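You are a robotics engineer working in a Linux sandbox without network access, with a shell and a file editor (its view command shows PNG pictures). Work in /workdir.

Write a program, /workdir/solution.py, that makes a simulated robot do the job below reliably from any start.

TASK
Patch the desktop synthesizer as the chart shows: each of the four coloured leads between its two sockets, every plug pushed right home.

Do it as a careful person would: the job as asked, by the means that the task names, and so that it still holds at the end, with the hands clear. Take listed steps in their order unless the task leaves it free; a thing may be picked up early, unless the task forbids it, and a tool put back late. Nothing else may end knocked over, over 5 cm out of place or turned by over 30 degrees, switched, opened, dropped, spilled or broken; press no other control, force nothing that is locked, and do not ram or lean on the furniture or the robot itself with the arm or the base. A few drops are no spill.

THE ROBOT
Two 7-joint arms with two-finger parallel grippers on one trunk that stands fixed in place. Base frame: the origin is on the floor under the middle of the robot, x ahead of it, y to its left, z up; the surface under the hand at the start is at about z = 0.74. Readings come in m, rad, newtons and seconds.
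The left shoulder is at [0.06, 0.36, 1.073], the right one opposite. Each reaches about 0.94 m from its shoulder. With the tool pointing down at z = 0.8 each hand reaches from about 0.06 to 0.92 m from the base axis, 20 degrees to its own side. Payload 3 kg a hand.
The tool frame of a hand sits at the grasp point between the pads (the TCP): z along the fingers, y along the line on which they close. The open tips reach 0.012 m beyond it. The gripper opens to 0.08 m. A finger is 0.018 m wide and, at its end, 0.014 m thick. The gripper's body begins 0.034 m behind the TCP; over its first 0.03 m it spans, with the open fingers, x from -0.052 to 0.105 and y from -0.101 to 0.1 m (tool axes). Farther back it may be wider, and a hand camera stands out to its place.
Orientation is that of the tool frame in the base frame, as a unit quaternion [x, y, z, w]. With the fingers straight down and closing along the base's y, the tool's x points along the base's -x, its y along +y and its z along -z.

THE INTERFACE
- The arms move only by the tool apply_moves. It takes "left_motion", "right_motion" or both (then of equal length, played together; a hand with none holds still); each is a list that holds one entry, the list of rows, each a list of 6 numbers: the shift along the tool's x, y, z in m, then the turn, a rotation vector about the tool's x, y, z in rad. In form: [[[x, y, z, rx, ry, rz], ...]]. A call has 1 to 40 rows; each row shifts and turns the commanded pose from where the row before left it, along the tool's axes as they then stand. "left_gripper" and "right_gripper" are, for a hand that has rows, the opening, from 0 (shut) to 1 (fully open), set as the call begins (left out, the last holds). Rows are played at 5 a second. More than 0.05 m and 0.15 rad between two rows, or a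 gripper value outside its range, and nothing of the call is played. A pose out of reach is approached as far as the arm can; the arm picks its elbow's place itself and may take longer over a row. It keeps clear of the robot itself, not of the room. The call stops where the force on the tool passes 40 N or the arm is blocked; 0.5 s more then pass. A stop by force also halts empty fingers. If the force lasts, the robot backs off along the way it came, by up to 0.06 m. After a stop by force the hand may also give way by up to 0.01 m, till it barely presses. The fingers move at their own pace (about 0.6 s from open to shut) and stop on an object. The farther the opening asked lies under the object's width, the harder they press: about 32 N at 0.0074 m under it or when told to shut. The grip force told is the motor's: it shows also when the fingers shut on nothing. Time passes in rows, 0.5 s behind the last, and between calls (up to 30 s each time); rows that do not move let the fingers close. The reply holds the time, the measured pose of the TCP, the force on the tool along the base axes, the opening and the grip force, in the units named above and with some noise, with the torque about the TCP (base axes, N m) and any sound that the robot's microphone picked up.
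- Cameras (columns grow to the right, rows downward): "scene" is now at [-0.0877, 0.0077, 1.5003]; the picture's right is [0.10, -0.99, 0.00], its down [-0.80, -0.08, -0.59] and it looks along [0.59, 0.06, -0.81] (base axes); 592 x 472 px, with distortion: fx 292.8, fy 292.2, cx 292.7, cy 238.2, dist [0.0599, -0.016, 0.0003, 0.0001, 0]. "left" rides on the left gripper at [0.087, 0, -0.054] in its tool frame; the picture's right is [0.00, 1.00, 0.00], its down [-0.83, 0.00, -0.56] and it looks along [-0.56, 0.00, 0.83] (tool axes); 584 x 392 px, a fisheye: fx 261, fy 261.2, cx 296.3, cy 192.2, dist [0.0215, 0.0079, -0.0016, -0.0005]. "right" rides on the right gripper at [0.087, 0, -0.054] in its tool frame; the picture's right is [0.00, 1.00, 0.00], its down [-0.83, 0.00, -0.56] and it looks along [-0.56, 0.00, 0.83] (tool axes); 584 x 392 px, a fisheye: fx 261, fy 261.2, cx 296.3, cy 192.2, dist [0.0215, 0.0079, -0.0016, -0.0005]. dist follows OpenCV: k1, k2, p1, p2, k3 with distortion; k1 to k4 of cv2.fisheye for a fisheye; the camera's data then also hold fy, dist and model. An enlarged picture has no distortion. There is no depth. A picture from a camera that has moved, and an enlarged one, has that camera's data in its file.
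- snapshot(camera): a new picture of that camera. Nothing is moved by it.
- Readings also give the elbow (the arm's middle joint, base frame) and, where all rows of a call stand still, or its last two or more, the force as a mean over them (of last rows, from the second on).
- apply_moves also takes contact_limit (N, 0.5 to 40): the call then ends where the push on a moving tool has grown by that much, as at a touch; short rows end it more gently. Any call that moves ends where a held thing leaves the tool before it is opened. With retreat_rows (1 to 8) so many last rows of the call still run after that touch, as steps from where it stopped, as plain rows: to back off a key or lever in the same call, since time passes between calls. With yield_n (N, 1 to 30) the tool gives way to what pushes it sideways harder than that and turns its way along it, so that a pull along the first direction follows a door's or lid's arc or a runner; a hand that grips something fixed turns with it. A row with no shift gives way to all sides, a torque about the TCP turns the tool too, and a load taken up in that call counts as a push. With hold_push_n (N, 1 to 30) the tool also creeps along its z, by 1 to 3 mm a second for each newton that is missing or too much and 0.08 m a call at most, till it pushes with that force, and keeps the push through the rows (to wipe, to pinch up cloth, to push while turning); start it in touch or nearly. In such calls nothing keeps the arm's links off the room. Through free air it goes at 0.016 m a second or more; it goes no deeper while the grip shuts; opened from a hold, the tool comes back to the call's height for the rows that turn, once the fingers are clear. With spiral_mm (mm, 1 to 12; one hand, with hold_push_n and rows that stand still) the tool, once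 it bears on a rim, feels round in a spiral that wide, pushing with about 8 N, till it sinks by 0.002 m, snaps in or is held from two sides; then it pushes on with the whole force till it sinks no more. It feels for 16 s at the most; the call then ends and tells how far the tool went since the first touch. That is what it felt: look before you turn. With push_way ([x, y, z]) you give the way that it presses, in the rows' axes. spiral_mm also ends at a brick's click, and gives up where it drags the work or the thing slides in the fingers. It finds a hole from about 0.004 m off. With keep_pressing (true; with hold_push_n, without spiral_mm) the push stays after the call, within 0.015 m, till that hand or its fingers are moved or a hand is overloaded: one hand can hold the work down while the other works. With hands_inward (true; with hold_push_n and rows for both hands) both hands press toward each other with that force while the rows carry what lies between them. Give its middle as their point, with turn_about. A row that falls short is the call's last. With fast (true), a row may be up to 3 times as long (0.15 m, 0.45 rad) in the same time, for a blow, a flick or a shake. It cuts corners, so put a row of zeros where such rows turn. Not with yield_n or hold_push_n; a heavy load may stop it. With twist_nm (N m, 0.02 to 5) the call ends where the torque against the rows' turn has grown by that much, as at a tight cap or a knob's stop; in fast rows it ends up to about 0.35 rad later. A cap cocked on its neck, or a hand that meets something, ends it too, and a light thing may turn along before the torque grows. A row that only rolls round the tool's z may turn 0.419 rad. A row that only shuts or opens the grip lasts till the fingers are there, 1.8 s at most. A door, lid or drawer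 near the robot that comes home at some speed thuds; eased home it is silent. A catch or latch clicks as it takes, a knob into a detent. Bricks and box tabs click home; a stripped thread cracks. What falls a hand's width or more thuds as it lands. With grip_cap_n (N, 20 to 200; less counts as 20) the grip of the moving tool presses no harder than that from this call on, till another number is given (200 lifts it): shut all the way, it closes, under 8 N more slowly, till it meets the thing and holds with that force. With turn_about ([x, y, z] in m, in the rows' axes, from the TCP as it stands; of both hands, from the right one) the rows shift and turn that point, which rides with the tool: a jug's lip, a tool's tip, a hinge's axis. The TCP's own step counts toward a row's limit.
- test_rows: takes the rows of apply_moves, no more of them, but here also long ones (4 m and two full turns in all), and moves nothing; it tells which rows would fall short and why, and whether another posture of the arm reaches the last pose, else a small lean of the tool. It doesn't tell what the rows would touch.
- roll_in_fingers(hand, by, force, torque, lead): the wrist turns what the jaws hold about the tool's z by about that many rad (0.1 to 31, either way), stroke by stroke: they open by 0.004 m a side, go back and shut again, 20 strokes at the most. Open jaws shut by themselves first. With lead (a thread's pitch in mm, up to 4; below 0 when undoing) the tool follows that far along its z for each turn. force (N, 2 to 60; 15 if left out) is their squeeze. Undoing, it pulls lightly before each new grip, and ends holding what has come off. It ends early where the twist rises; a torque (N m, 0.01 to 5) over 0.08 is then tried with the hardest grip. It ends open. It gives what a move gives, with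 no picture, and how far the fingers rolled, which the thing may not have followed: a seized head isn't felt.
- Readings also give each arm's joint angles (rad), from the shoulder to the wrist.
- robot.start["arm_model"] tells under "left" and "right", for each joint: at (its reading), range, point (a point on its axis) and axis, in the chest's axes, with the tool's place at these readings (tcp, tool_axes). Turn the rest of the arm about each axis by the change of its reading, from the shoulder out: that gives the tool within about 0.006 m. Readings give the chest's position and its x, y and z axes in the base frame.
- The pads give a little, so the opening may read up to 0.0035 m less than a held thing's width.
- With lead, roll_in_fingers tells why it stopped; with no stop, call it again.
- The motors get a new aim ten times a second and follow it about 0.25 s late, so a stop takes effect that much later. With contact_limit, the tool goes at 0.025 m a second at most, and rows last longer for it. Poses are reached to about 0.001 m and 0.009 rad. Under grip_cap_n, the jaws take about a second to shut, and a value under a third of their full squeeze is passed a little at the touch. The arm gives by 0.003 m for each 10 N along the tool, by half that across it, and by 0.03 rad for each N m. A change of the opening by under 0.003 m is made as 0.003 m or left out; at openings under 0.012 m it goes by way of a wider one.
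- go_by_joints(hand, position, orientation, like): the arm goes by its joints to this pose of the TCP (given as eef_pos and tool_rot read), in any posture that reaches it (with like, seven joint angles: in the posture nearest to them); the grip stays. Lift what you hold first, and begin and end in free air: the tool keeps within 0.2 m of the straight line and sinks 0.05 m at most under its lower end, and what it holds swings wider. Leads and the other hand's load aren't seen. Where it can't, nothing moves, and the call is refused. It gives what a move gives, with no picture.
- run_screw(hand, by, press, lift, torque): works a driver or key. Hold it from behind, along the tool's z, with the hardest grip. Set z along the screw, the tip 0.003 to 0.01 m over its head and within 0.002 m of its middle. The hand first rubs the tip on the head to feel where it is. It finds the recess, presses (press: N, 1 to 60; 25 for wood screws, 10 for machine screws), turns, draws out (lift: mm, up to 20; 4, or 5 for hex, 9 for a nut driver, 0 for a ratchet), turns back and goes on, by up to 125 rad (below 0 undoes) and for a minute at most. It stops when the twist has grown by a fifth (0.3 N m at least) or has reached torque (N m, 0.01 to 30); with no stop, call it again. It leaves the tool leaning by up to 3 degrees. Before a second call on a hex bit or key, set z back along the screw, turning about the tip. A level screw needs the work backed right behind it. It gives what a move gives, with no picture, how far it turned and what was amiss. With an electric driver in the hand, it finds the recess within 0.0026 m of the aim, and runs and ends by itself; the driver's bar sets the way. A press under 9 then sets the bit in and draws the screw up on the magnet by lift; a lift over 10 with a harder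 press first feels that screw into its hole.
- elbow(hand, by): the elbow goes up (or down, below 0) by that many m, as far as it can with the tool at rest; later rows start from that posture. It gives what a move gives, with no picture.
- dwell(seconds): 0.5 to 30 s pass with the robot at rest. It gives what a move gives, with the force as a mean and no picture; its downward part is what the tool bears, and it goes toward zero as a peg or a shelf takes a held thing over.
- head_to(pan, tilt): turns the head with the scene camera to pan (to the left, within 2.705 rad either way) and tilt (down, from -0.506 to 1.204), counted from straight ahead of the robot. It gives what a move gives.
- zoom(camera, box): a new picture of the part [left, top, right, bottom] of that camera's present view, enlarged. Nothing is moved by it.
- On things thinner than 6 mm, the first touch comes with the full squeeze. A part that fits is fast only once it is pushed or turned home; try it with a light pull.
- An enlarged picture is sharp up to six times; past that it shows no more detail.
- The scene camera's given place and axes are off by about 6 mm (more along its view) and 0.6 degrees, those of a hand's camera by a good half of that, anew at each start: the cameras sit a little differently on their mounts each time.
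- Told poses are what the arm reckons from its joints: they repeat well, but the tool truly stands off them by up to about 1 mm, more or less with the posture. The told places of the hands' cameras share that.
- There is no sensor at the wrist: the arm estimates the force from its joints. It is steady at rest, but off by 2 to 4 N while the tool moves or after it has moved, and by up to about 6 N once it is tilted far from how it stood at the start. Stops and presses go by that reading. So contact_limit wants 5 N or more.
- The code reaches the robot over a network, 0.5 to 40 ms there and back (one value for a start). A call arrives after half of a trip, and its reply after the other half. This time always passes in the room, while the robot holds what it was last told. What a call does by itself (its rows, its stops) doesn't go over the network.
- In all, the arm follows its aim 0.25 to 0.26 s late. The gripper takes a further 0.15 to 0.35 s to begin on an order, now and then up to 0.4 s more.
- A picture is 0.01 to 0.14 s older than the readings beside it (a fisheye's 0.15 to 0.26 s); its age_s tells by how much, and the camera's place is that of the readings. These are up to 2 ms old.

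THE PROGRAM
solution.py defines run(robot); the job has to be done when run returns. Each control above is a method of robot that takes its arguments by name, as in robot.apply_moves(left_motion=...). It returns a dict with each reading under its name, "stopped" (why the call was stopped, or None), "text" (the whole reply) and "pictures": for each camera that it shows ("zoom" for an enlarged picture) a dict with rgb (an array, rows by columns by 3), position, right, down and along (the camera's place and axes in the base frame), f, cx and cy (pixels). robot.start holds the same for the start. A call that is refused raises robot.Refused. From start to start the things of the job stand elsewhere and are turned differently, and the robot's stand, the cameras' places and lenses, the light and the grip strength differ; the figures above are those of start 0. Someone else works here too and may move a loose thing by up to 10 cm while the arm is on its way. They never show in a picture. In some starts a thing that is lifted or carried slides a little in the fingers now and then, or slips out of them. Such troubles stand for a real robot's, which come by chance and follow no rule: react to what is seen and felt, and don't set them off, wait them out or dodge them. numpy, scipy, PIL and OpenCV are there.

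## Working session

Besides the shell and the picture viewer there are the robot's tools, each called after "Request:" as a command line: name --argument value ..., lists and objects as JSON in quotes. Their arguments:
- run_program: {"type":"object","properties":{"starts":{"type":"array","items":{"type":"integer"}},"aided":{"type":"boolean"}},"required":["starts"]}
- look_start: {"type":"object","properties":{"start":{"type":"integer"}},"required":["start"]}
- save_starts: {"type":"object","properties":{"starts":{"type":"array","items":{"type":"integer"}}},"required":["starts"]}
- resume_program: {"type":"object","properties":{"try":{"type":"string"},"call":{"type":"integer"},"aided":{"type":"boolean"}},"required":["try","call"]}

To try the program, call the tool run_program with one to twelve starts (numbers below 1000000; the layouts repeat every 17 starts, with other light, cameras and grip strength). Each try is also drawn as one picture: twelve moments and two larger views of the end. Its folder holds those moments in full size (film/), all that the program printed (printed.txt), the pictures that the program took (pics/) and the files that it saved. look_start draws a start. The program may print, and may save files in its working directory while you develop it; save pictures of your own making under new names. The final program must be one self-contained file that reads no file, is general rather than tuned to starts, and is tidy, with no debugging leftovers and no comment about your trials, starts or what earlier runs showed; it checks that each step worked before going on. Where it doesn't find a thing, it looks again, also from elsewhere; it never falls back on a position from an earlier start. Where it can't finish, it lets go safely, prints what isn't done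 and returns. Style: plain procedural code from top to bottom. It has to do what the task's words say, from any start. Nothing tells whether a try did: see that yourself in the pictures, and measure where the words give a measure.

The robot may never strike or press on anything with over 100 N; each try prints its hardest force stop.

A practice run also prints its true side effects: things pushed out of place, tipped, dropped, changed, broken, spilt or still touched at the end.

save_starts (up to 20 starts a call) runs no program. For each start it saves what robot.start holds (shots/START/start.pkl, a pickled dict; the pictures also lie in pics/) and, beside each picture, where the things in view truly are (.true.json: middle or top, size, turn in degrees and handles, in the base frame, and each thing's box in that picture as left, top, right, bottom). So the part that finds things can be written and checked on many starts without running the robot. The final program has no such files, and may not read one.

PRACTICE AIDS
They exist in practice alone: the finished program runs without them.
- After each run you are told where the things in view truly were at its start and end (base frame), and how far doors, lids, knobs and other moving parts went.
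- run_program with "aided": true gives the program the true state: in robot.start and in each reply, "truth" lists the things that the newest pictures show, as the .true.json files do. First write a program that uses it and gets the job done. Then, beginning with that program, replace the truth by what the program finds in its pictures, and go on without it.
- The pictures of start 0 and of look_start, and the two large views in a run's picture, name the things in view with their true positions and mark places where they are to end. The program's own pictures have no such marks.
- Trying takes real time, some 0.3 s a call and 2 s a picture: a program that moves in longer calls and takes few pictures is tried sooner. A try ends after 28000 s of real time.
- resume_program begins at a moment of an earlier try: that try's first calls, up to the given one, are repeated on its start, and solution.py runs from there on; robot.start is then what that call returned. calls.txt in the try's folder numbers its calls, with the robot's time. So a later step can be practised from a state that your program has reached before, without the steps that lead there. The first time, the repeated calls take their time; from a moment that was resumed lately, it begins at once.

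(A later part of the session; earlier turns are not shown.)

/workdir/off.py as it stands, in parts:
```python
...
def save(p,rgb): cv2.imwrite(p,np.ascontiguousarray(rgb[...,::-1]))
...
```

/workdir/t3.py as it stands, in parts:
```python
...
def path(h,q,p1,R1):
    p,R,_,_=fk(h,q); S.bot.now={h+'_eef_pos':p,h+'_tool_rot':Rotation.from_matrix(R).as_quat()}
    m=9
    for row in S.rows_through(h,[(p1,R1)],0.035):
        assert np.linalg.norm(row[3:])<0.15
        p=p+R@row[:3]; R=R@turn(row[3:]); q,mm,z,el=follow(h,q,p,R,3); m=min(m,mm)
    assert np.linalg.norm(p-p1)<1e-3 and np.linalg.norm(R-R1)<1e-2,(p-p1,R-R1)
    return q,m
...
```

Request:
run_program --starts '[117,118,119,120,121,122,123,124,125,126,127,128]' --aided false

```text
start 117: the program ran to its end; ended at 543 s after 337 calls; force stops 0; side effects: none; picture: runs/045_start117/film.png
truly, at the start (base frame, m): red angled lead middle [0.743, 0.288, 0.766]; red angled plug middle [0.632, 0.313, 0.779], turned -90.0 degrees; red angled plug middle [0.632, 0.265, 0.779], turned -90.0 degrees; blue angled lead middle [0.743, 0.385, 0.766]; blue angled plug middle [0.632, 0.409, 0.779], turned -90.0 degrees; blue angled plug middle [0.632, 0.361, 0.779], turned -90.0 degrees; yellow angled lead middle [0.742, -0.21, 0.766]; yellow angled plug middle [0.631, -0.185, 0.779], turned -90.0 degrees; yellow angled plug middle [0.631, -0.233, 0.779], turned -90.0 degrees; green angled lead middle [0.742, -0.306, 0.766]; green angled plug middle [0.631, -0.281, 0.779], turned -90.0 degrees; green angled plug middle [0.631, -0.329, 0.779], turned -90.0 degrees; desktop synthesizer middle [0.73, 0.04, 0.782], turned -90.0 degrees; patching board middle [0.72, 0.04, 0.762], turned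 -90.0 degrees
truly, at the end (base frame, m): red angled lead middle [0.791, 0.158, 0.831]; red angled plug middle [0.8, 0.164, 0.797], turned -86.0 degrees; red angled plug middle [0.729, 0.081, 0.797], turned -89.0 degrees; blue angled lead middle [0.794, 0.084, 0.82]; blue angled plug middle [0.8, 0.054, 0.797], turned -89.0 degrees; blue angled plug middle [0.729, -0.03, 0.797], turned -92.0 degrees; yellow angled lead middle [0.823, -0.056, 0.819]; yellow angled plug middle [0.729, 0.025, 0.797], turned -92.0 degrees; yellow angled plug middle [0.799, -0.002, 0.797], turned -95.0 degrees; green angled lead middle [0.812, -0.006, 0.815]; green angled plug middle [0.729, 0.139, 0.797], turned -74.0 degrees; green angled plug middle [0.799, -0.056, 0.797], turned -91.0 degrees; order slip middle [0.82, 0.83, 0.88], its own corners [[0.715, 0.904, 0.88], [0.715, 0.756, 0.88], [0.925, 0.756, 0.88], [0.925, 0.904, 0.88]], 99% lying open
All four leads are patched and pushed home.

start 118: the program ran to its end; ended at 574 s after 372 calls; force stops 1, the hardest at 40 N; side effects: none; picture: runs/045_start118/film.png
truly, at the start (base frame, m): red angled lead middle [0.738, 0.271, 0.766]; red angled plug middle [0.627, 0.294, 0.779], turned -89.0 degrees; red angled plug middle [0.627, 0.246, 0.779], turned -89.0 degrees; blue angled lead middle [0.737, 0.367, 0.766]; blue angled plug middle [0.626, 0.39, 0.779], turned -89.0 degrees; blue angled plug middle [0.626, 0.342, 0.779], turned -89.0 degrees; yellow angled lead middle [0.743, -0.227, 0.766]; yellow angled plug middle [0.631, -0.204, 0.779], turned -89.0 degrees; yellow angled plug middle [0.632, -0.252, 0.779], turned -89.0 degrees; green angled lead middle [0.744, -0.323, 0.766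]; green angled plug middle [0.632, -0.3, 0.779], turned -89.0 degrees; green angled plug middle [0.633, -0.348, 0.779], turned -89.0 degrees; desktop synthesizer middle [0.728, 0.022, 0.782], turned -89.0 degrees; patching board middle [0.718, 0.022, 0.762], turned -89.0 degrees
truly, at the end (base frame, m): red angled lead middle [0.782, 0.15, 0.824]; red angled plug middle [0.796, 0.148, 0.797], turned -80.0 degrees; red angled plug middle [0.727, 0.063, 0.797], turned -87.0 degrees; blue angled lead middle [0.787, 0.07, 0.816]; blue angled plug middle [0.797, 0.037, 0.797], turned -87.0 degrees; blue angled plug middle [0.728, -0.047, 0.797], turned -90.0 degrees; yellow angled lead middle [0.823, -0.072, 0.818]; yellow angled plug middle [0.727, 0.008, 0.797], turned -91.0 degrees; yellow angled plug middle [0.798, -0.019, 0.797], turned -93.0 degrees; green angled lead middle [0.814, -0.028, 0.814]; green angled plug middle [0.726, 0.118, 0.797], turned -87.0 degrees; green angled plug middle [0.798, -0.072, 0.797], turned -84.0 degrees; order slip middle [0.82, 0.78, 0.88], its own corners [[0.715, 0.854, 0.88], [0.715, 0.706, 0.88], [0.925, 0.706, 0.88], [0.925, 0.854, 0.88]], 99% lying open
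All four leads are patched and pushed home.

start 119: the program ran to its end; ended at 583 s after 367 calls; force stops 0; side effects: none; picture: runs/045_start119/film.png
truly, at the start (base frame, m): red angled lead middle [0.734, 0.341, 0.766]; red angled plug middle [0.623, 0.365, 0.779], turned -90.0 degrees; red angled plug middle [0.624, 0.317, 0.779], turned -90.0 degrees; blue angled lead middle [0.734, 0.438, 0.766]; blue angled plug middle [0.623, 0.461, 0.779], turned -90.0 degrees; blue angled plug middle [0.623, 0.413, 0.779], turned -90.0 degrees; yellow angled lead middle [0.737, -0.157, 0.766]; yellow angled plug middle [0.626, -0.133, 0.779], turned -90.0 degrees; yellow angled plug middle [0.626, -0.181, 0.779], turned -90.0 degrees; green angled lead middle [0.738, -0.253, 0.766]; green angled plug middle [0.627, -0.229, 0.779], turned -90.0 degrees; green angled plug middle [0.627, -0.277, 0.779], turned -90.0 degrees; desktop synthesizer middle [0.723, 0.092, 0.782], turned -90.0 degrees; patching board middle [0.713, 0.092, 0.762], turned -90.0 degrees
truly, at the end (base frame, m): red angled lead middle [0.79, 0.211, 0.832]; red angled plug middle [0.792, 0.218, 0.797], turned -85.0 degrees; red angled plug middle [0.723, 0.133, 0.797], turned -89.0 degrees; blue angled lead middle [0.791, 0.138, 0.821]; blue angled plug middle [0.793, 0.107, 0.797], turned -86.0 degrees; blue angled plug middle [0.723, 0.024, 0.797], turned -88.0 degrees; yellow angled lead middle [0.818, 0.0, 0.819]; yellow angled plug middle [0.723, 0.078, 0.797], turned -90.0 degrees; yellow angled plug middle [0.793, 0.051, 0.797], turned -91.0 degrees; green angled lead middle [0.808, 0.042, 0.815]; green angled plug middle [0.722, 0.189, 0.797], turned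 -86.0 degrees; green angled plug middle [0.793, -0.003, 0.797], turned -87.0 degrees
All four leads are patched and pushed home.

start 120: the program ran to its end; ended at 661 s after 408 calls; force stops 0; side effects: none; picture: runs/045_start120/film.png
truly, at the start (base frame, m): red angled lead middle [0.734, 0.372, 0.766]; red angled plug middle [0.624, 0.397, 0.779], turned -90.0 degrees; red angled plug middle [0.623, 0.349, 0.779], turned -90.0 degrees; blue angled lead middle [0.735, 0.468, 0.766]; blue angled plug middle [0.624, 0.493, 0.779], turned -90.0 degrees; blue angled plug middle [0.624, 0.445, 0.779], turned -90.0 degrees; yellow angled lead middle [0.731, -0.126, 0.766]; yellow angled plug middle [0.62, -0.101, 0.779], turned -90.0 degrees; yellow angled plug middle [0.619, -0.149, 0.779], turned -90.0 degrees; green angled lead middle [0.73, -0.222, 0.766]; green angled plug middle [0.619, -0.197, 0.779], turned -90.0 degrees; green angled plug middle [0.619, -0.245, 0.779], turned -90.0 degrees; desktop synthesizer middle [0.72, 0.123, 0.782], turned -90.0 degrees; patching board middle [0.71, 0.123, 0.762], turned -90.0 degrees
truly, at the end (base frame, m): red angled lead middle [0.785, 0.261, 0.824]; red angled plug middle [0.79, 0.247, 0.797], turned -87.0 degrees; red angled plug middle [0.72, 0.163, 0.797], turned -95.0 degrees; blue angled lead middle [0.826, 0.147, 0.794]; blue angled plug middle [0.79, 0.137, 0.797], turned -91.0 degrees; blue angled plug middle [0.719, 0.055, 0.798], turned -87.0 degrees; yellow angled lead middle [0.812, 0.026, 0.818]; yellow angled plug middle [0.719, 0.109, 0.797], turned -91.0 degrees; yellow angled plug middle [0.789, 0.081, 0.797], turned -96.0 degrees; green angled lead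 middle [0.804, 0.069, 0.815]; green angled plug middle [0.72, 0.219, 0.797], turned -91.0 degrees; green angled plug middle [0.789, 0.027, 0.797], turned -91.0 degrees; desktop synthesizer middle [0.72, 0.123, 0.782], turned -90.0 degrees
Another try at AMP IN: the plug slipped out of the left hand
All four leads are patched and pushed home.

start 121: the program ran to its end; ended at 620 s after 384 calls; force stops 0; side effects: none; picture: runs/045_start121/film.png
truly, at the start (base frame, m): red angled lead middle [0.736, 0.144, 0.766]; red angled plug middle [0.625, 0.169, 0.779], turned -91.0 degrees; red angled plug middle [0.625, 0.121, 0.779], turned -90.0 degrees; blue angled lead middle [0.737, 0.24, 0.766]; blue angled plug middle [0.626, 0.265, 0.779], turned -90.0 degrees; blue angled plug middle [0.625, 0.217, 0.779], turned -90.0 degrees; yellow angled lead middle [0.732, -0.354, 0.766]; yellow angled plug middle [0.621, -0.329, 0.779], turned -91.0 degrees; yellow angled plug middle [0.62, -0.377, 0.779], turned -90.0 degrees; green angled lead middle [0.731, -0.45, 0.766]; green angled plug middle [0.62, -0.425, 0.779], turned -91.0 degrees; green angled plug middle [0.62, -0.473, 0.779], turned -90.0 degrees; desktop synthesizer middle [0.721, -0.105, 0.782], turned -90.0 degrees; patching board middle [0.711, -0.105, 0.762], turned -90.0 degrees
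truly, at the end (base frame, m): red angled lead middle [0.777, 0.024, 0.823]; red angled plug middle [0.792, 0.021, 0.797], turned -81.0 degrees; red angled plug middle [0.721, -0.063, 0.797], turned -85.0 degrees; blue angled lead middle [0.781, -0.057, 0.815]; blue angled plug middle [0.791, -0.09, 0.797], turned -87.0 degrees; blue angled plug middle [0.72, -0.173, 0.797], turned -90.0 degrees; yellow angled lead middle [0.813, -0.201, 0.819]; yellow angled plug middle [0.721, -0.119, 0.797], turned -91.0 degrees; yellow angled plug middle [0.79, -0.148, 0.797], turned -98.0 degrees; green angled lead middle [0.804, -0.153, 0.815]; green angled plug middle [0.722, -0.007, 0.797], turned -82.0 degrees; green angled plug middle [0.79, -0.201, 0.797], turned -88.0 degrees; order slip middle [0.82, 0.63, 0.88], its own corners [[0.715, 0.704, 0.88], [0.715, 0.556, 0.88], [0.925, 0.556, 0.88], [0.925, 0.704, 0.88]], 99% lying open
All four leads are patched and pushed home.

start 122: the program ran to its end; ended at 569 s after 360 calls; force stops 0; side effects: none; picture: runs/045_start122/film.png
truly, at the start (base frame, m): red angled lead middle [0.743, 0.313, 0.766]; red angled plug middle [0.632, 0.338, 0.779], turned -90.0 degrees; red angled plug middle [0.632, 0.29, 0.779], turned -90.0 degrees; blue angled lead middle [0.744, 0.41, 0.766]; blue angled plug middle [0.633, 0.434, 0.779], turned -90.0 degrees; blue angled plug middle [0.632, 0.386, 0.779], turned -90.0 degrees; yellow angled lead middle [0.741, -0.185, 0.766]; yellow angled plug middle [0.63, -0.16, 0.779], turned -90.0 degrees; yellow angled plug middle [0.63, -0.208, 0.779], turned -90.0 degrees; green angled lead middle [0.741, -0.281, 0.766]; green angled plug middle [0.63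, -0.256, 0.779], turned -90.0 degrees; green angled plug middle [0.63, -0.304, 0.779], turned -90.0 degrees; desktop synthesizer middle [0.73, 0.065, 0.782], turned -90.0 degrees; patching board middle [0.72, 0.065, 0.762], turned -90.0 degrees
truly, at the end (base frame, m): red angled lead middle [0.794, 0.181, 0.831]; red angled plug middle [0.8, 0.189, 0.797], turned -85.0 degrees; red angled plug middle [0.729, 0.105, 0.797], turned -93.0 degrees; blue angled lead middle [0.795, 0.108, 0.821]; blue angled plug middle [0.799, 0.079, 0.797], turned -87.0 degrees; blue angled plug middle [0.729, -0.005, 0.797], turned -93.0 degrees; yellow angled lead middle [0.824, -0.031, 0.818]; yellow angled plug middle [0.729, 0.05, 0.797], turned -92.0 degrees; yellow angled plug middle [0.799, 0.022, 0.797], turned -96.0 degrees; green angled lead middle [0.815, 0.012, 0.813]; green angled plug middle [0.73, 0.16, 0.797], turned -91.0 degrees; green angled plug middle [0.799, -0.03, 0.797], turned -84.0 degrees; order slip middle [0.82, 0.83, 0.88], its own corners [[0.715, 0.904, 0.88], [0.715, 0.756, 0.88], [0.925, 0.756, 0.88], [0.925, 0.904, 0.88]], 99% lying open
All four leads are patched and pushed home.

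start 123: the program ran to its end; ended at 568 s after 363 calls; force stops 0; side effects: none; picture: runs/045_start123/film.png
truly, at the start (base frame, m): red angled lead middle [0.747, 0.307, 0.766]; red angled plug middle [0.637, 0.334, 0.779], turned -91.0 degrees; red angled plug middle [0.636, 0.286, 0.779], turned -91.0 degrees; blue angled lead middle [0.749, 0.403, 0.766]; blue angled plug middle [0.639, 0.43, 0.779], turned -91.0 degrees; blue angled plug middle [0.638, 0.382, 0.779], turned -91.0 degrees; yellow angled lead middle [0.735, -0.191, 0.766]; yellow angled plug middle [0.625, -0.164, 0.779], turned -91.0 degrees; yellow angled plug middle [0.624, -0.212, 0.779], turned -91.0 degrees; green angled lead middle [0.733, -0.287, 0.766]; green angled plug middle [0.622, -0.26, 0.779], turned -91.0 degrees; green angled plug middle [0.621, -0.308, 0.779], turned -91.0 degrees; desktop synthesizer middle [0.729, 0.059, 0.782], turned -91.0 degrees; patching board middle [0.719, 0.059, 0.762], turned -91.0 degrees
truly, at the end (base frame, m): red angled lead middle [0.8, 0.175, 0.829]; red angled plug middle [0.801, 0.181, 0.797], turned -89.0 degrees; red angled plug middle [0.729, 0.1, 0.797], turned -91.0 degrees; blue angled lead middle [0.799, 0.101, 0.822]; blue angled plug middle [0.798, 0.072, 0.797], turned -88.0 degrees; blue angled plug middle [0.726, -0.01, 0.797], turned -91.0 degrees; yellow angled lead middle [0.82, -0.039, 0.82]; yellow angled plug middle [0.728, 0.044, 0.797], turned -93.0 degrees; yellow angled plug middle [0.797, 0.015, 0.797], turned -96.0 degrees; green angled lead middle [0.811, 0.009, 0.816]; green angled plug middle [0.73, 0.157, 0.797], turned -80.0 degrees; green angled plug middle [0.796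, -0.038, 0.797], turned -88.0 degrees; order slip middle [0.82, 0.83, 0.88], its own corners [[0.715, 0.904, 0.88], [0.715, 0.756, 0.88], [0.925, 0.756, 0.88], [0.925, 0.904, 0.88]], 99% lying open
All four leads are patched and pushed home.

start 124: the program ran to its end; ended at 568 s after 358 calls; force stops 0; side effects: none; picture: runs/045_start124/film.png
truly, at the start (base frame, m): red angled lead middle [0.746, 0.26, 0.766]; red angled plug middle [0.635, 0.287, 0.779], turned -91.0 degrees; red angled plug middle [0.634, 0.239, 0.779], turned -91.0 degrees; blue angled lead middle [0.747, 0.357, 0.766]; blue angled plug middle [0.637, 0.382, 0.779], turned -91.0 degrees; blue angled plug middle [0.636, 0.335, 0.779], turned -91.0 degrees; yellow angled lead middle [0.738, -0.238, 0.766]; yellow angled plug middle [0.627, -0.211, 0.779], turned -91.0 degrees; yellow angled plug middle [0.626, -0.259, 0.779], turned -91.0 degrees; green angled lead middle [0.736, -0.333, 0.766]; green angled plug middle [0.625, -0.307, 0.779], turned -91.0 degrees; green angled plug middle [0.625, -0.355, 0.779], turned -91.0 degrees; desktop synthesizer middle [0.729, 0.012, 0.782], turned -91.0 degrees; patching board middle [0.719, 0.012, 0.762], turned -91.0 degrees
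truly, at the end (base frame, m): red angled lead middle [0.779, 0.144, 0.816]; red angled plug middle [0.801, 0.134, 0.797], turned -96.0 degrees; red angled plug middle [0.729, 0.052, 0.797], turned -97.0 degrees; blue angled lead middle [0.833, 0.034, 0.796]; blue angled plug middle [0.799, 0.025, 0.797], turned -90.0 degrees; blue angled plug middle [0.727, -0.058, 0.797], turned -95.0 degrees; yellow angled lead middle [0.82, -0.089, 0.818]; yellow angled plug middle [0.728, -0.003, 0.797], turned -95.0 degrees; yellow angled plug middle [0.798, -0.032, 0.797], turned -98.0 degrees; green angled lead middle [0.811, -0.041, 0.815]; green angled plug middle [0.73, 0.109, 0.797], turned -86.0 degrees; green angled plug middle [0.797, -0.086, 0.797], turned -93.0 degrees; order slip middle [0.82, 0.83, 0.88], its own corners [[0.715, 0.904, 0.88], [0.715, 0.756, 0.88], [0.925, 0.756, 0.88], [0.925, 0.904, 0.88]], 99% lying open
All four leads are patched and pushed home.

start 125: the program ran to its end; ended at 555 s after 351 calls; force stops 0; side effects: none; picture: runs/045_start125/film.png
truly, at the start (base frame, m): red angled lead middle [0.737, 0.182, 0.766]; red angled plug middle [0.626, 0.206, 0.779], turned -90.0 degrees; red angled plug middle [0.626, 0.158, 0.779], turned -90.0 degrees; blue angled lead middle [0.736, 0.279, 0.766]; blue angled plug middle [0.625, 0.302, 0.779], turned -90.0 degrees; blue angled plug middle [0.625, 0.254, 0.779], turned -90.0 degrees; yellow angled lead middle [0.738, -0.316, 0.766]; yellow angled plug middle [0.627, -0.292, 0.779], turned -90.0 degrees; yellow angled plug middle [0.627, -0.34, 0.779], turned -90.0 degrees; green angled lead middle [0.738, -0.412, 0.766]; green angled plug middle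 [0.627, -0.388, 0.779], turned -90.0 degrees; green angled plug middle [0.627, -0.436, 0.779], turned -90.0 degrees; desktop synthesizer middle [0.725, -0.066, 0.782], turned -90.0 degrees; patching board middle [0.715, -0.066, 0.762], turned -90.0 degrees
truly, at the end (base frame, m): red angled lead middle [0.793, 0.05, 0.83]; red angled plug middle [0.794, 0.059, 0.797], turned -86.0 degrees; red angled plug middle [0.724, -0.025, 0.797], turned -90.0 degrees; blue angled lead middle [0.794, -0.024, 0.823]; blue angled plug middle [0.794, -0.052, 0.797], turned -89.0 degrees; blue angled plug middle [0.724, -0.136, 0.797], turned -95.0 degrees; yellow angled lead middle [0.819, -0.16, 0.818]; yellow angled plug middle [0.724, -0.081, 0.797], turned -92.0 degrees; yellow angled plug middle [0.794, -0.107, 0.797], turned -90.0 degrees; green angled lead middle [0.81, -0.118, 0.815]; green angled plug middle [0.724, 0.03, 0.797], turned -89.0 degrees; green angled plug middle [0.794, -0.161, 0.797], turned -84.0 degrees; order slip middle [0.82, 0.73, 0.88], its own corners [[0.715, 0.804, 0.88], [0.715, 0.656, 0.88], [0.925, 0.656, 0.88], [0.925, 0.804, 0.88]], 99% lying open
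All four leads are patched and pushed home.

start 126: the program ran to its end; ended at 564 s after 356 calls; force stops 0; side effects: none; picture: runs/045_start126/film.png
truly, at the start (base frame, m): red angled lead middle [0.746, 0.286, 0.766]; red angled plug middle [0.636, 0.312, 0.779], turned -91.0 degrees; red angled plug middle [0.635, 0.264, 0.779], turned -91.0 degrees; blue angled lead middle [0.748, 0.382, 0.766]; blue angled plug middle [0.638, 0.408, 0.779], turned -91.0 degrees; blue angled plug middle [0.637, 0.36, 0.779], turned -91.0 degrees; yellow angled lead middle [0.737, -0.212, 0.766]; yellow angled plug middle [0.626, -0.186, 0.779], turned -91.0 degrees; yellow angled plug middle [0.625, -0.234, 0.779], turned -91.0 degrees; green angled lead middle [0.735, -0.308, 0.766]; green angled plug middle [0.625, -0.282, 0.779], turned -91.0 degrees; green angled plug middle [0.624, -0.33, 0.779], turned -91.0 degrees; desktop synthesizer middle [0.729, 0.037, 0.782], turned -91.0 degrees; patching board middle [0.719, 0.037, 0.762], turned -91.0 degrees
truly, at the end (base frame, m): red angled lead middle [0.792, 0.155, 0.828]; red angled plug middle [0.801, 0.161, 0.797], turned -87.0 degrees; red angled plug middle [0.729, 0.078, 0.797], turned -91.0 degrees; blue angled lead middle [0.793, 0.081, 0.818]; blue angled plug middle [0.799, 0.05, 0.797], turned -89.0 degrees; blue angled plug middle [0.727, -0.032, 0.797], turned -93.0 degrees; yellow angled lead middle [0.821, -0.061, 0.818]; yellow angled plug middle [0.728, 0.022, 0.797], turned -95.0 degrees; yellow angled plug middle [0.798, -0.006, 0.797], turned -96.0 degrees; green angled lead middle [0.812, -0.011, 0.814]; green angled plug middle [0.73, 0.135, 0.797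], turned -79.0 degrees; green angled plug middle [0.797, -0.06, 0.797], turned -89.0 degrees; order slip middle [0.82, 0.83, 0.88], its own corners [[0.715, 0.904, 0.88], [0.715, 0.756, 0.88], [0.925, 0.756, 0.88], [0.925, 0.904, 0.88]], 99% lying open
All four leads are patched and pushed home.

start 127: the program ran to its end; ended at 946 s after 532 calls; force stops 1, the hardest at 46 N; side effects: none; picture: runs/045_start127/film.png
truly, at the start (base frame, m): red angled lead middle [0.734, 0.288, 0.766]; red angled plug middle [0.622, 0.31, 0.779], turned -89.0 degrees; red angled plug middle [0.623, 0.262, 0.779], turned -89.0 degrees; blue angled lead middle [0.732, 0.384, 0.766]; blue angled plug middle [0.621, 0.406, 0.779], turned -89.0 degrees; blue angled plug middle [0.622, 0.358, 0.779], turned -89.0 degrees; yellow angled lead middle [0.741, -0.216, 0.76]; yellow angled plug middle [0.638, -0.171, 0.759], turned 94.0 degrees; yellow angled plug middle [0.633, -0.236, 0.779], turned -89.0 degrees; green angled lead middle [0.745, -0.306, 0.766]; green angled plug middle [0.634, -0.284, 0.779], turned -89.0 degrees; green angled plug middle [0.635, -0.332, 0.779], turned -89.0 degrees; desktop synthesizer middle [0.726, 0.039, 0.782], turned -89.0 degrees; patching board middle [0.716, 0.038, 0.762], turned -89.0 degrees
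truly, at the end (base frame, m): red angled lead middle [0.781, 0.181, 0.814]; red angled plug middle [0.793, 0.165, 0.797], turned -82.0 degrees; red angled plug middle [0.725, 0.079, 0.797], turned -92.0 degrees; blue angled lead middle [0.83, 0.065, 0.795]; blue angled plug middle [0.795, 0.055, 0.797], turned -85.0 degrees; blue angled plug middle [0.727, -0.031, 0.797], turned -93.0 degrees; yellow angled lead middle [0.782, -0.044, 0.811]; yellow angled plug middle [0.726, 0.023, 0.797], turned -96.0 degrees; yellow angled plug middle [0.795, 0.003, 0.797], turned -67.0 degrees; green angled lead middle [0.821, -0.01, 0.815]; green angled plug middle [0.724, 0.135, 0.797], turned -86.0 degrees; green angled plug middle [0.797, -0.056, 0.797], turned -87.0 degrees; order slip middle [0.82, 0.83, 0.88], its own corners [[0.715, 0.904, 0.88], [0.715, 0.756, 0.88], [0.925, 0.756, 0.88], [0.925, 0.904, 0.88]], 99% lying open
Another try at ENV OUT: the right hand cannot reach ENV OUT as it holds the plug
All four leads are patched and pushed home.

start 128: the program ran to its end; ended at 542 s after 341 calls; force stops 0; side effects: none; picture: runs/045_start128/film.png
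truly, at the start (base frame, m): red angled lead middle [0.729, 0.326, 0.766]; red angled plug middle [0.618, 0.35, 0.779], turned -90.0 degrees; red angled plug middle [0.618, 0.302, 0.779], turned -90.0 degrees; blue angled lead middle [0.728, 0.423, 0.766]; blue angled plug middle [0.617, 0.446, 0.779], turned -90.0 degrees; blue angled plug middle [0.617, 0.398, 0.779], turned -90.0 degrees; yellow angled lead middle [0.732, -0.172, 0.766]; yellow angled plug middle [0.621, -0.148, 0.779], turned -90.0 degrees; yellow angled plug middle [0.621, -0.196, 0.779], turned -90.0 degrees; green angled lead middle [0.732, -0.268, 0.766]; green angled plug middle [0.621, -0.244, 0.779], turned -90.0 degrees; green angled plug middle [0.621, -0.292, 0.779], turned -90.0 degrees; desktop synthesizer middle [0.718, 0.077, 0.782], turned -90.0 degrees; patching board middle [0.708, 0.077, 0.762], turned -90.0 degrees
truly, at the end (base frame, m): red angled lead middle [0.786, 0.195, 0.829]; red angled plug middle [0.787, 0.202, 0.797], turned -87.0 degrees; red angled plug middle [0.717, 0.118, 0.797], turned -91.0 degrees; blue angled lead middle [0.787, 0.121, 0.822]; blue angled plug middle [0.787, 0.092, 0.797], turned -88.0 degrees; blue angled plug middle [0.718, 0.008, 0.797], turned -93.0 degrees; yellow angled lead middle [0.811, -0.014, 0.82]; yellow angled plug middle [0.717, 0.063, 0.797], turned -91.0 degrees; yellow angled plug middle [0.787, 0.038, 0.797], turned -85.0 degrees; green angled lead middle [0.802, 0.023, 0.816]; green angled plug middle [0.717, 0.173, 0.797], turned -90.0 degrees; green angled plug middle [0.788, -0.018, 0.797], turned -89.0 degrees; order slip middle [0.82, 0.83, 0.88], its own corners [[0.715, 0.904, 0.88], [0.715, 0.756, 0.88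], [0.925, 0.756, 0.88], [0.925, 0.904, 0.88]], 99% lying open
All four leads are patched and pushed home.
```

```bash
cd /workdir && ls runs/045_start120 runs/045_start120/film && ls runs/045_start120/pics | tail -30 && cat runs/045_start120/printed.txt && grep -n -i 'snap\|click\|thud\|stopp' runs/045_start120/calls.txt | head -40; head -5 runs/045_start120/calls.txt
```

```text
runs/045_start120:
calls.txt
film
film.png
pics
printed.txt
solution.py

runs/045_start120/film:
00_0s.png
01_16s.png
02_54s.png
03_81s.png
04_123s.png
05_155s.png
06_218s.png
07_275s.png
08_383s.png
09_475s.png
10_618s.png
11_661s.png
414_zoom.json
414_zoom.png
419_zoom.json
419_zoom.png
422_zoom.json
422_zoom.png
424_zoom.json
424_zoom.png
426_zoom.json
426_zoom.png
429_zoom.json
429_zoom.png
431_zoom.json
431_zoom.png
433_zoom.json
433_zoom.png
435_zoom.json
435_zoom.png
438_zoom.json
438_zoom.png
441_zoom.json
441_zoom.png
444_zoom.json
444_zoom.png
447_zoom.json
447_zoom.png
450_zoom.json
450_zoom.png
454_zoom.json
454_zoom.png
Another try at AMP IN: the plug slipped out of the left hand
All four leads are patched and pushed home.
5:5 6.6 s snapshot
8:8 9.2 s snapshot
13:13 14.0 s snapshot
16:16 17.6 s snapshot
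19:19 21.7 s snapshot
22:22 25.0 s snapshot
25:25 28.4 s snapshot
30:30 40.4 s snapshot
33:33 44.0 s snapshot
36:36 48.2 s snapshot
39:39 51.5 s snapshot
42:42 54.8 s snapshot
74:74 111.5 s snapshot
104:104 161.1 s snapshot
135:135 214.3 s snapshot
164:164 263.1 s snapshot
192:192 311.6 s snapshot
221:221 360.2 s snapshot
253:253 418.5 s snapshot
295:295 485.6 s snapshot
333:333 556.6 s snapshot
1 1.9 s apply_moves
2 4.3 s apply_moves
3 5.5 s head_to
4 6.6 s dwell
5 6.6 s snapshot
```

View /workdir/runs/045_start120/film.png

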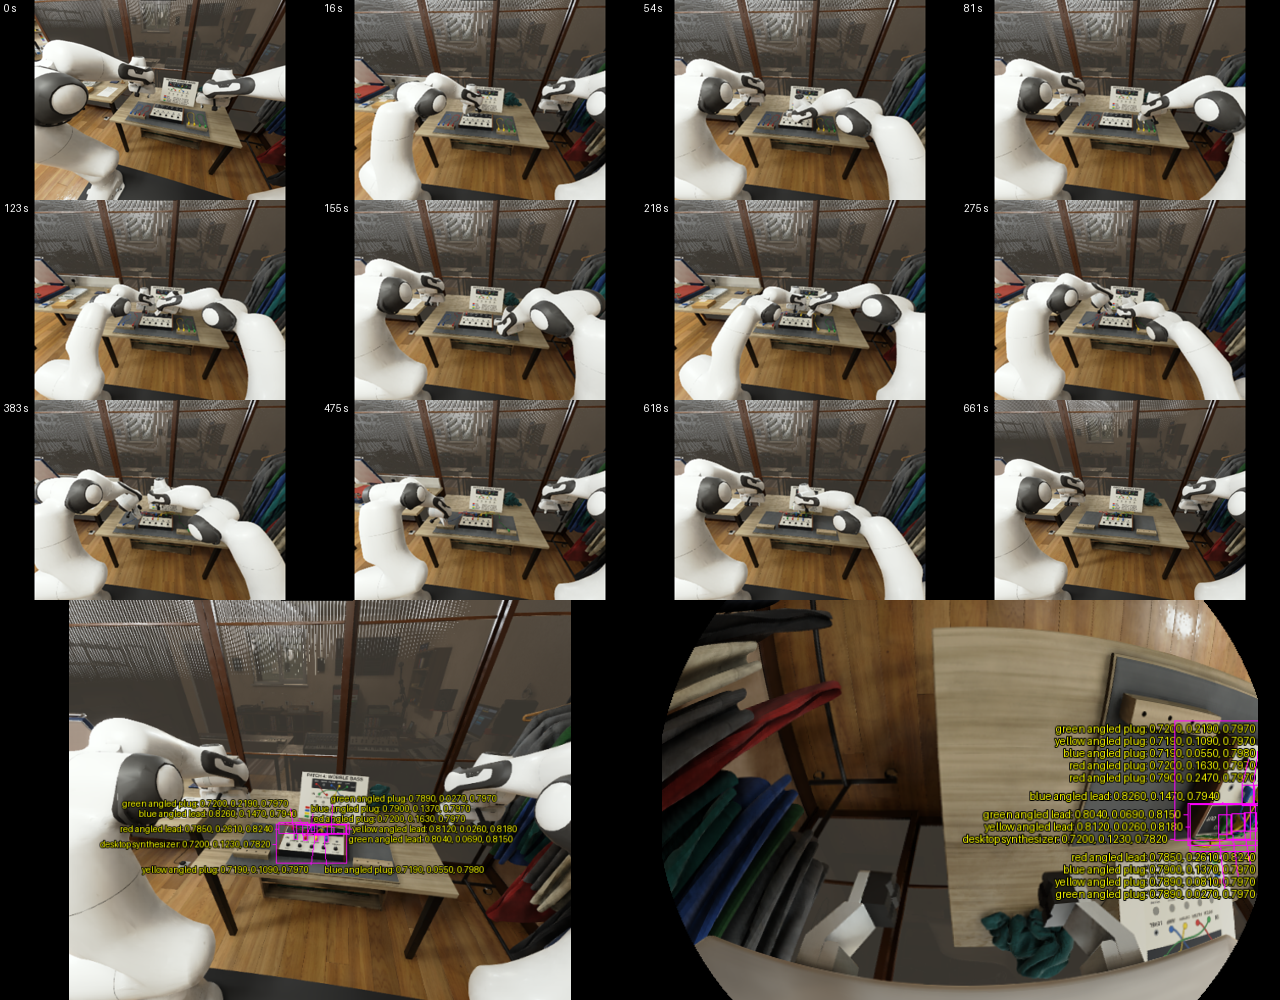

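View /workdir/runs/045_start127/film.png

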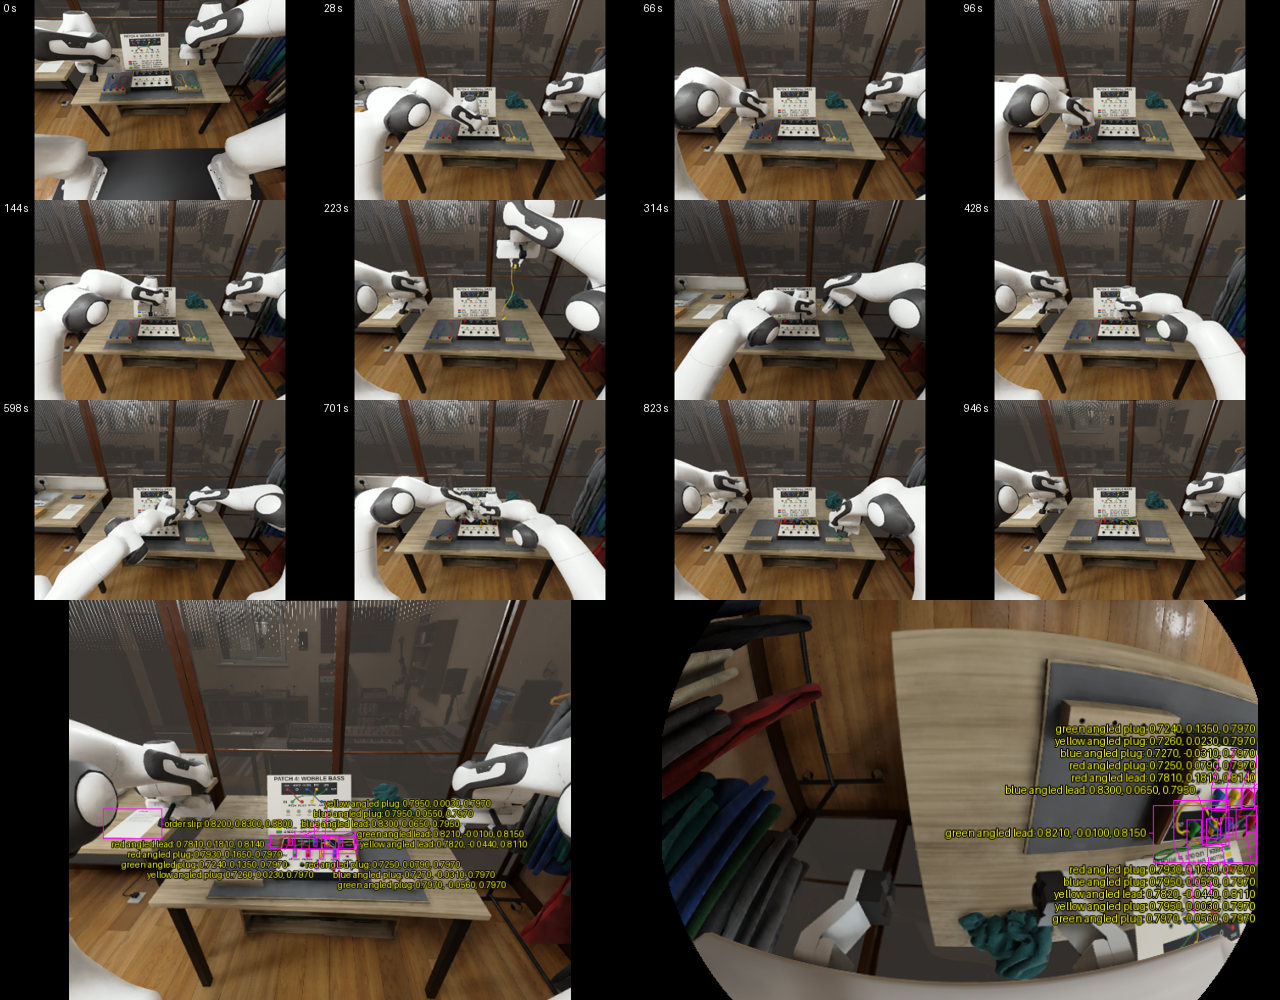

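```bash
cd /workdir && sed -n '330,408p' runs/045_start120/calls.txt | tr '\n' ';'; echo; ls runs/045_start120/pics | grep png | tr '\n' ' '; cat runs/045_start120/pics/454_zoom.json; python3 - <<'E'
from PIL import Image, ImageDraw
import glob,os
fs=sorted(glob.glob('/workdir/runs/045_start120/pics/*.png'))[-30:]
W=260
m=Image.new('RGB',(W*6,W*5))
for i,f in enumerate(fs):
    im=Image.open(f).convert('RGB'); im.thumbnail((W,W))
    ImageDraw.Draw(im).text((3,3),os.path.basename(f),fill=(255,0,255))
    m.paste(im,((i%6)*W,(i//6)*W))
m.save('/workdir/m120.png')
E
```

```text
330 554.2 s apply_moves;331 555.4 s apply_moves;332 556.5 s dwell;333 556.6 s snapshot;334 561.1 s apply_moves;335 562.3 s dwell;336 562.3 s zoom;337 563.4 s dwell;338 563.4 s zoom;339 564.5 s apply_moves;340 565.3 s apply_moves;341 566.0 s apply_moves;342 568.1 s apply_moves;343 571.4 s apply_moves;344 572.8 s apply_moves;345 574.7 s apply_moves;346 575.8 s dwell;347 575.8 s zoom;348 581.9 s apply_moves;349 586.2 s apply_moves;350 589.9 s apply_moves;351 592.5 s apply_moves;352 593.6 s dwell;353 593.6 s zoom;354 594.7 s dwell;355 594.7 s zoom;356 595.9 s dwell;357 595.9 s zoom;358 597.0 s dwell;359 597.0 s zoom;360 599.8 s apply_moves;361 600.9 s dwell;362 600.9 s zoom;363 602.0 s dwell;364 602.0 s zoom;365 603.1 s dwell;366 603.1 s zoom;367 604.3 s dwell;368 604.3 s zoom;369 609.0 s apply_moves;370 611.5 s apply_moves;371 615.7 s apply_moves;372 616.9 s dwell;373 616.9 s zoom;374 618.0 s dwell;375 618.0 s zoom;376 619.1 s dwell;377 619.1 s zoom;378 620.3 s dwell;379 620.3 s zoom;380 623.0 s apply_moves;381 624.1 s dwell;382 624.1 s zoom;383 625.3 s dwell;384 625.3 s zoom;385 626.4 s dwell;386 626.4 s zoom;387 627.6 s dwell;388 627.6 s zoom;389 630.5 s apply_moves;390 631.7 s dwell;391 631.7 s zoom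;392 634.4 s apply_moves;393 635.5 s dwell;394 635.5 s zoom;395 638.8 s apply_moves;396 639.9 s dwell;397 639.9 s zoom;398 642.6 s apply_moves;399 643.7 s dwell;400 643.8 s zoom;401 647.2 s apply_moves;402 648.4 s dwell;403 648.4 s zoom;404 651.1 s apply_moves;405 652.2 s dwell;406 652.2 s zoom;407 657.9 s apply_moves;408 661.5 s apply_moves;
000_left.png 000_right.png 000_scene.png 006_scene.png 009_scene.png 011_zoom.png 014_left.png 018_left.png 022_left.png 025_left.png 029_left.png 036_right.png 039_right.png 043_right.png 046_right.png 050_right.png 057_zoom.png 060_zoom.png 067_zoom.png 070_zoom.png 077_zoom.png 080_zoom.png 090_left.png 094_zoom.png 096_zoom.png 107_zoom.png 113_zoom.png 117_zoom.png 126_right.png 130_zoom.png 132_zoom.png 140_zoom.png 148_zoom.png 151_zoom.png 162_left.png 166_zoom.png 168_zoom.png 176_zoom.png 182_zoom.png 185_zoom.png 195_right.png 198_zoom.png 200_zoom.png 208_zoom.png 214_zoom.png 217_zoom.png 226_left.png 229_zoom.png 231_zoom.png 239_zoom.png 246_zoom.png 249_zoom.png 258_right.png 261_zoom.png 263_zoom.png 271_zoom.png 278_zoom.png 281_zoom.png 292_left.png 295_zoom.png 299_zoom.png 304_zoom.png 307_zoom.png 313_zoom.png 316_zoom.png 319_zoom.png 322_zoom.png 325_zoom.png 328_zoom.png 337_left.png 340_zoom.png 342_zoom.png 350_zoom.png 355_zoom.png 358_zoom.png 366_zoom.png 369_zoom.png 378_left.png 381_zoom.png 383_zoom.png 392_zoom.png 399_zoom.png 401_zoom.png 403_zoom.png 405_zoom.png 408_zoom.png 410_zoom.png 412_zoom.png 414_zoom.png 419_zoom.png 422_zoom.png 424_zoom.png 426_zoom.png 429_zoom.png 431_zoom.png 433_zoom.png 435_zoom.png 438_zoom.png 441_zoom.png 444_zoom.png 447_zoom.png 450_zoom.png 454_zoom.png {"position": [0.6681, 0.0502, 0.9317], "right": [0.4467, 0.8946, 0.006], "down": [0.7393, -0.3729, 0.5606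], "along": [0.5038, -0.246, -0.8281], "f": 892.3, "cx": 97.7, "cy": 114.9, "age_s": 0.226}
```

View /workdir/m120.png

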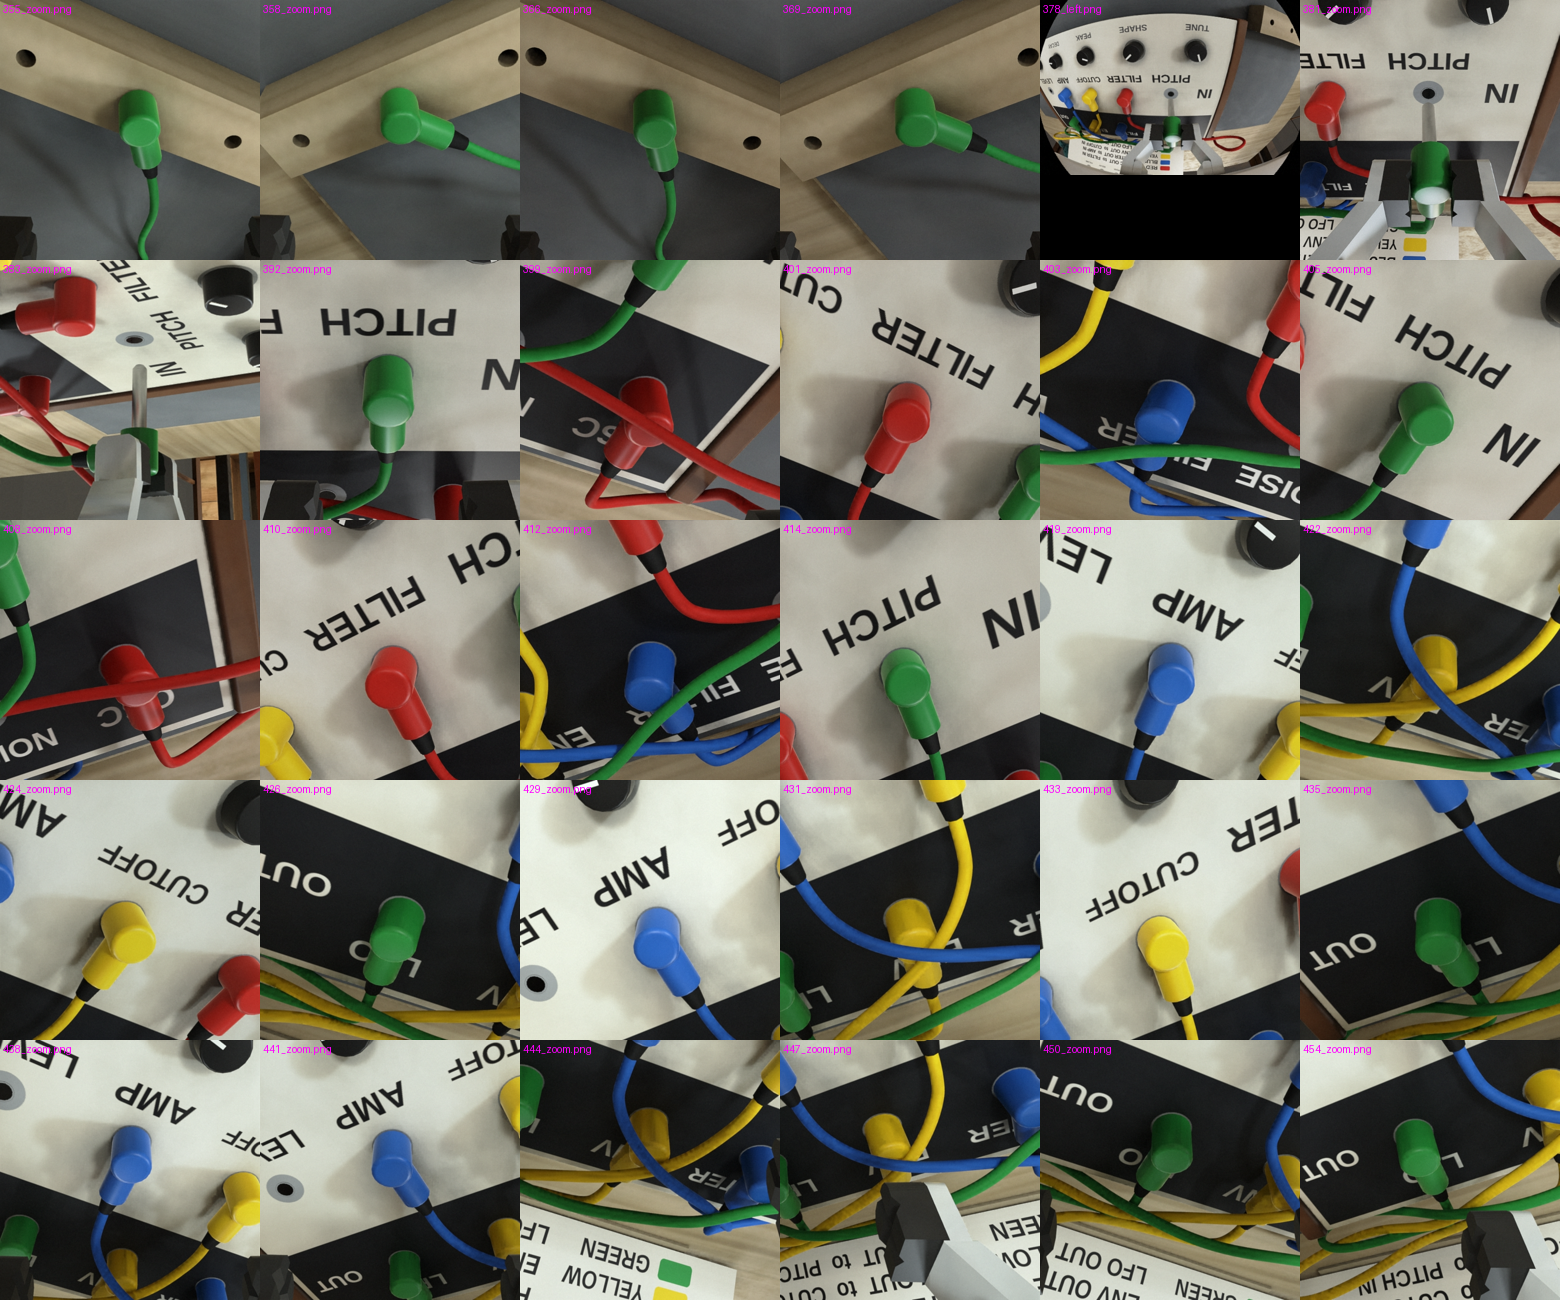

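```bash
cd /workdir && sed -n '236,330p' runs/045_start120/calls.txt | tr '\n' ';'; echo; python3 - <<'E'
from PIL import Image, ImageDraw
import glob,os
fs=[f for f in sorted(glob.glob('/workdir/runs/045_start120/pics/*.png')) if 278<=int(os.path.basename(f)[:3])<=350]
W=310
m=Image.new('RGB',(W*5,W*4))
for i,f in enumerate(fs):
    im=Image.open(f).convert('RGB'); im.thumbnail((W,W))
    ImageDraw.Draw(im).text((3,3),os.path.basename(f),fill=(255,0,255))
    m.paste(im,((i%5)*W,(i//5)*W))
m.save('/workdir/m120b.png')
E
cat src/dev.py
```

```text
236 387.4 s apply_moves;237 389.2 s go_by_joints;238 393.4 s apply_moves;239 394.5 s dwell;240 394.5 s zoom;241 397.2 s apply_moves;242 398.4 s dwell;243 398.4 s zoom;244 400.4 s apply_moves;245 402.2 s apply_moves;246 402.9 s apply_moves;247 404.7 s apply_moves;248 405.9 s apply_moves;249 412.4 s apply_moves;250 414.5 s apply_moves;251 417.4 s apply_moves;252 418.5 s dwell;253 418.5 s snapshot;254 421.8 s apply_moves;255 422.9 s dwell;256 423.0 s zoom;257 425.5 s apply_moves;258 426.6 s dwell;259 426.6 s zoom;260 430.9 s apply_moves;261 432.2 s apply_moves;262 435.3 s apply_moves;263 436.4 s dwell;264 436.4 s zoom;265 439.0 s apply_moves;266 440.1 s dwell;267 440.1 s zoom;268 444.4 s apply_moves;269 446.7 s apply_moves;270 450.0 s apply_moves;271 451.1 s dwell;272 451.1 s zoom;273 453.9 s apply_moves;274 455.0 s dwell;275 455.0 s zoom;276 458.0 s apply_moves;277 459.1 s dwell;278 459.2 s zoom;279 461.9 s apply_moves;280 463.0 s dwell;281 463.0 s zoom;282 466.6 s apply_moves;283 467.7 s dwell;284 467.7 s zoom;285 470.4 s apply_moves;286 471.5 s dwell;287 471.6 s zoom;288 473.6 s apply_moves;289 475.3 s apply_moves;290 477.0 s apply_moves;291 478.1 s apply_moves;292 483.3 s apply_moves;293 484.5 s apply_moves;294 485.6 s dwell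;295 485.6 s snapshot;296 488.7 s apply_moves;297 489.8 s dwell;298 489.8 s zoom;299 491.0 s dwell;300 491.0 s zoom;301 492.2 s apply_moves;302 494.1 s apply_moves;303 497.5 s apply_moves;304 498.8 s apply_moves;305 500.9 s apply_moves;306 502.0 s dwell;307 502.0 s zoom;308 508.3 s apply_moves;309 511.4 s apply_moves;310 514.1 s apply_moves;311 515.2 s dwell;312 515.2 s zoom;313 518.0 s apply_moves;314 519.1 s dwell;315 519.1 s zoom;316 525.6 s apply_moves;317 527.9 s apply_moves;318 529.5 s go_by_joints;319 535.0 s apply_moves;320 535.7 s apply_moves;321 536.8 s dwell;322 536.8 s zoom;323 539.6 s apply_moves;324 540.7 s dwell;325 540.7 s zoom;326 544.1 s apply_moves;327 545.8 s apply_moves;328 547.5 s apply_moves;329 548.8 s apply_moves;330 554.2 s apply_moves;


# ---- development only
import pickle as _pickle, time as _time
np.set_printoptions(precision=3, suppress=True, linewidth=200)
_count = [0]
_kept = [0]
_cap = [1500]
def note(*a):
    f = lambda x: round(float(x), 3) if isinstance(x, (float, np.floating)) else tuple(map(f, x)) if isinstance(x, tuple) else x
    print(f"[{_count[0]}]", *map(f, a), flush=True, file=open("log.txt", "a"))
def keep(tag, *a):
    _kept[0] += 1
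    def small(x):
        if isinstance(x, dict) and "rgb" in x: return dict(x, rgb=x["rgb"].clip(0, 255).round().astype(np.uint8), masks={})
        if isinstance(x, list): return [small(y) for y in x]
        return x
    a = tuple(small(x) for x in a)
    _pickle.dump((a, _truth[0]), open(f"k{_count[0]:03d}_{tag}.pkl", "wb"))
_truth = [None]
class _Rec:
    def __init__(s, r):
        s.r = r; s.start = r.start; s.Refused = r.Refused; _truth[0] = r.start.get("truth")
    def __getattr__(s, name):
        def call(**k):
            _count[0] += 1
            if _count[0] > _cap[0]: raise SystemError("call cap")
            out = getattr(s.r, name)(**k)
            if out.get("pictures") and "truth" in out: _truth[0] = out["truth"]
            line = name
            if name == "apply_moves":
                h = "left" if "left_motion" in k else "right"
                heard = [l for l in out["text"].split("\n") if l.startswith("heard")]
                line = f"{h} n={len(k[h+'_motion'][0])} {({a: b for a, b in k.items() if 'motion' not in a})} -> t={out['time']} {out[h+'_eef_pos']} F={out[h+'_ft_force']} T={out[h+'_ft_torque']} gap={out[h+'_finger_gap']} q={out[h+'_joint angles']} {heard or ''} {(out['stopped'] or '')[:110]}"
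            open("trace.txt", "a").write(f"{_count[0]} {line}\n")
            _pickle.dump((_count[0], dict(vars(bot), robot=None, now=None, lens=None)), open(f"state.pkl", "ab"))
            return out
        return call
_run = run
def run(robot):
    t = _time.time()
    try:
        _run(_Rec(robot))
    finally:
        note("real time", _time.time() - t)


def _restore(robot, folder, call):
    import json, glob
    f = open(f"/workdir/runs/{folder}/state.pkl", "rb")
    try:
        while True:
            n, st = _pickle.load(f)
            if n > call: break
            state = st
    except EOFError:
        pass
    vars(bot).update(state)
    if 'mat' not in state: bot.mat = bot.board[:3].copy()
    bot.robot, bot.now, bot.lens = robot, robot.start, {}
    for cam in ("scene", "left", "right"):
        p = sorted(glob.glob(f"/workdir/runs/*{folder[3:]}/pics/*_{cam}.json"))[-1]
        v = {k: np.array(x) if isinstance(x, list) else x for k, x in json.load(open(p)).items()}
        v["rgb"] = cv2.imread(p[:-4] + "png")
        bot.lens[cam] = v
    settle()
```

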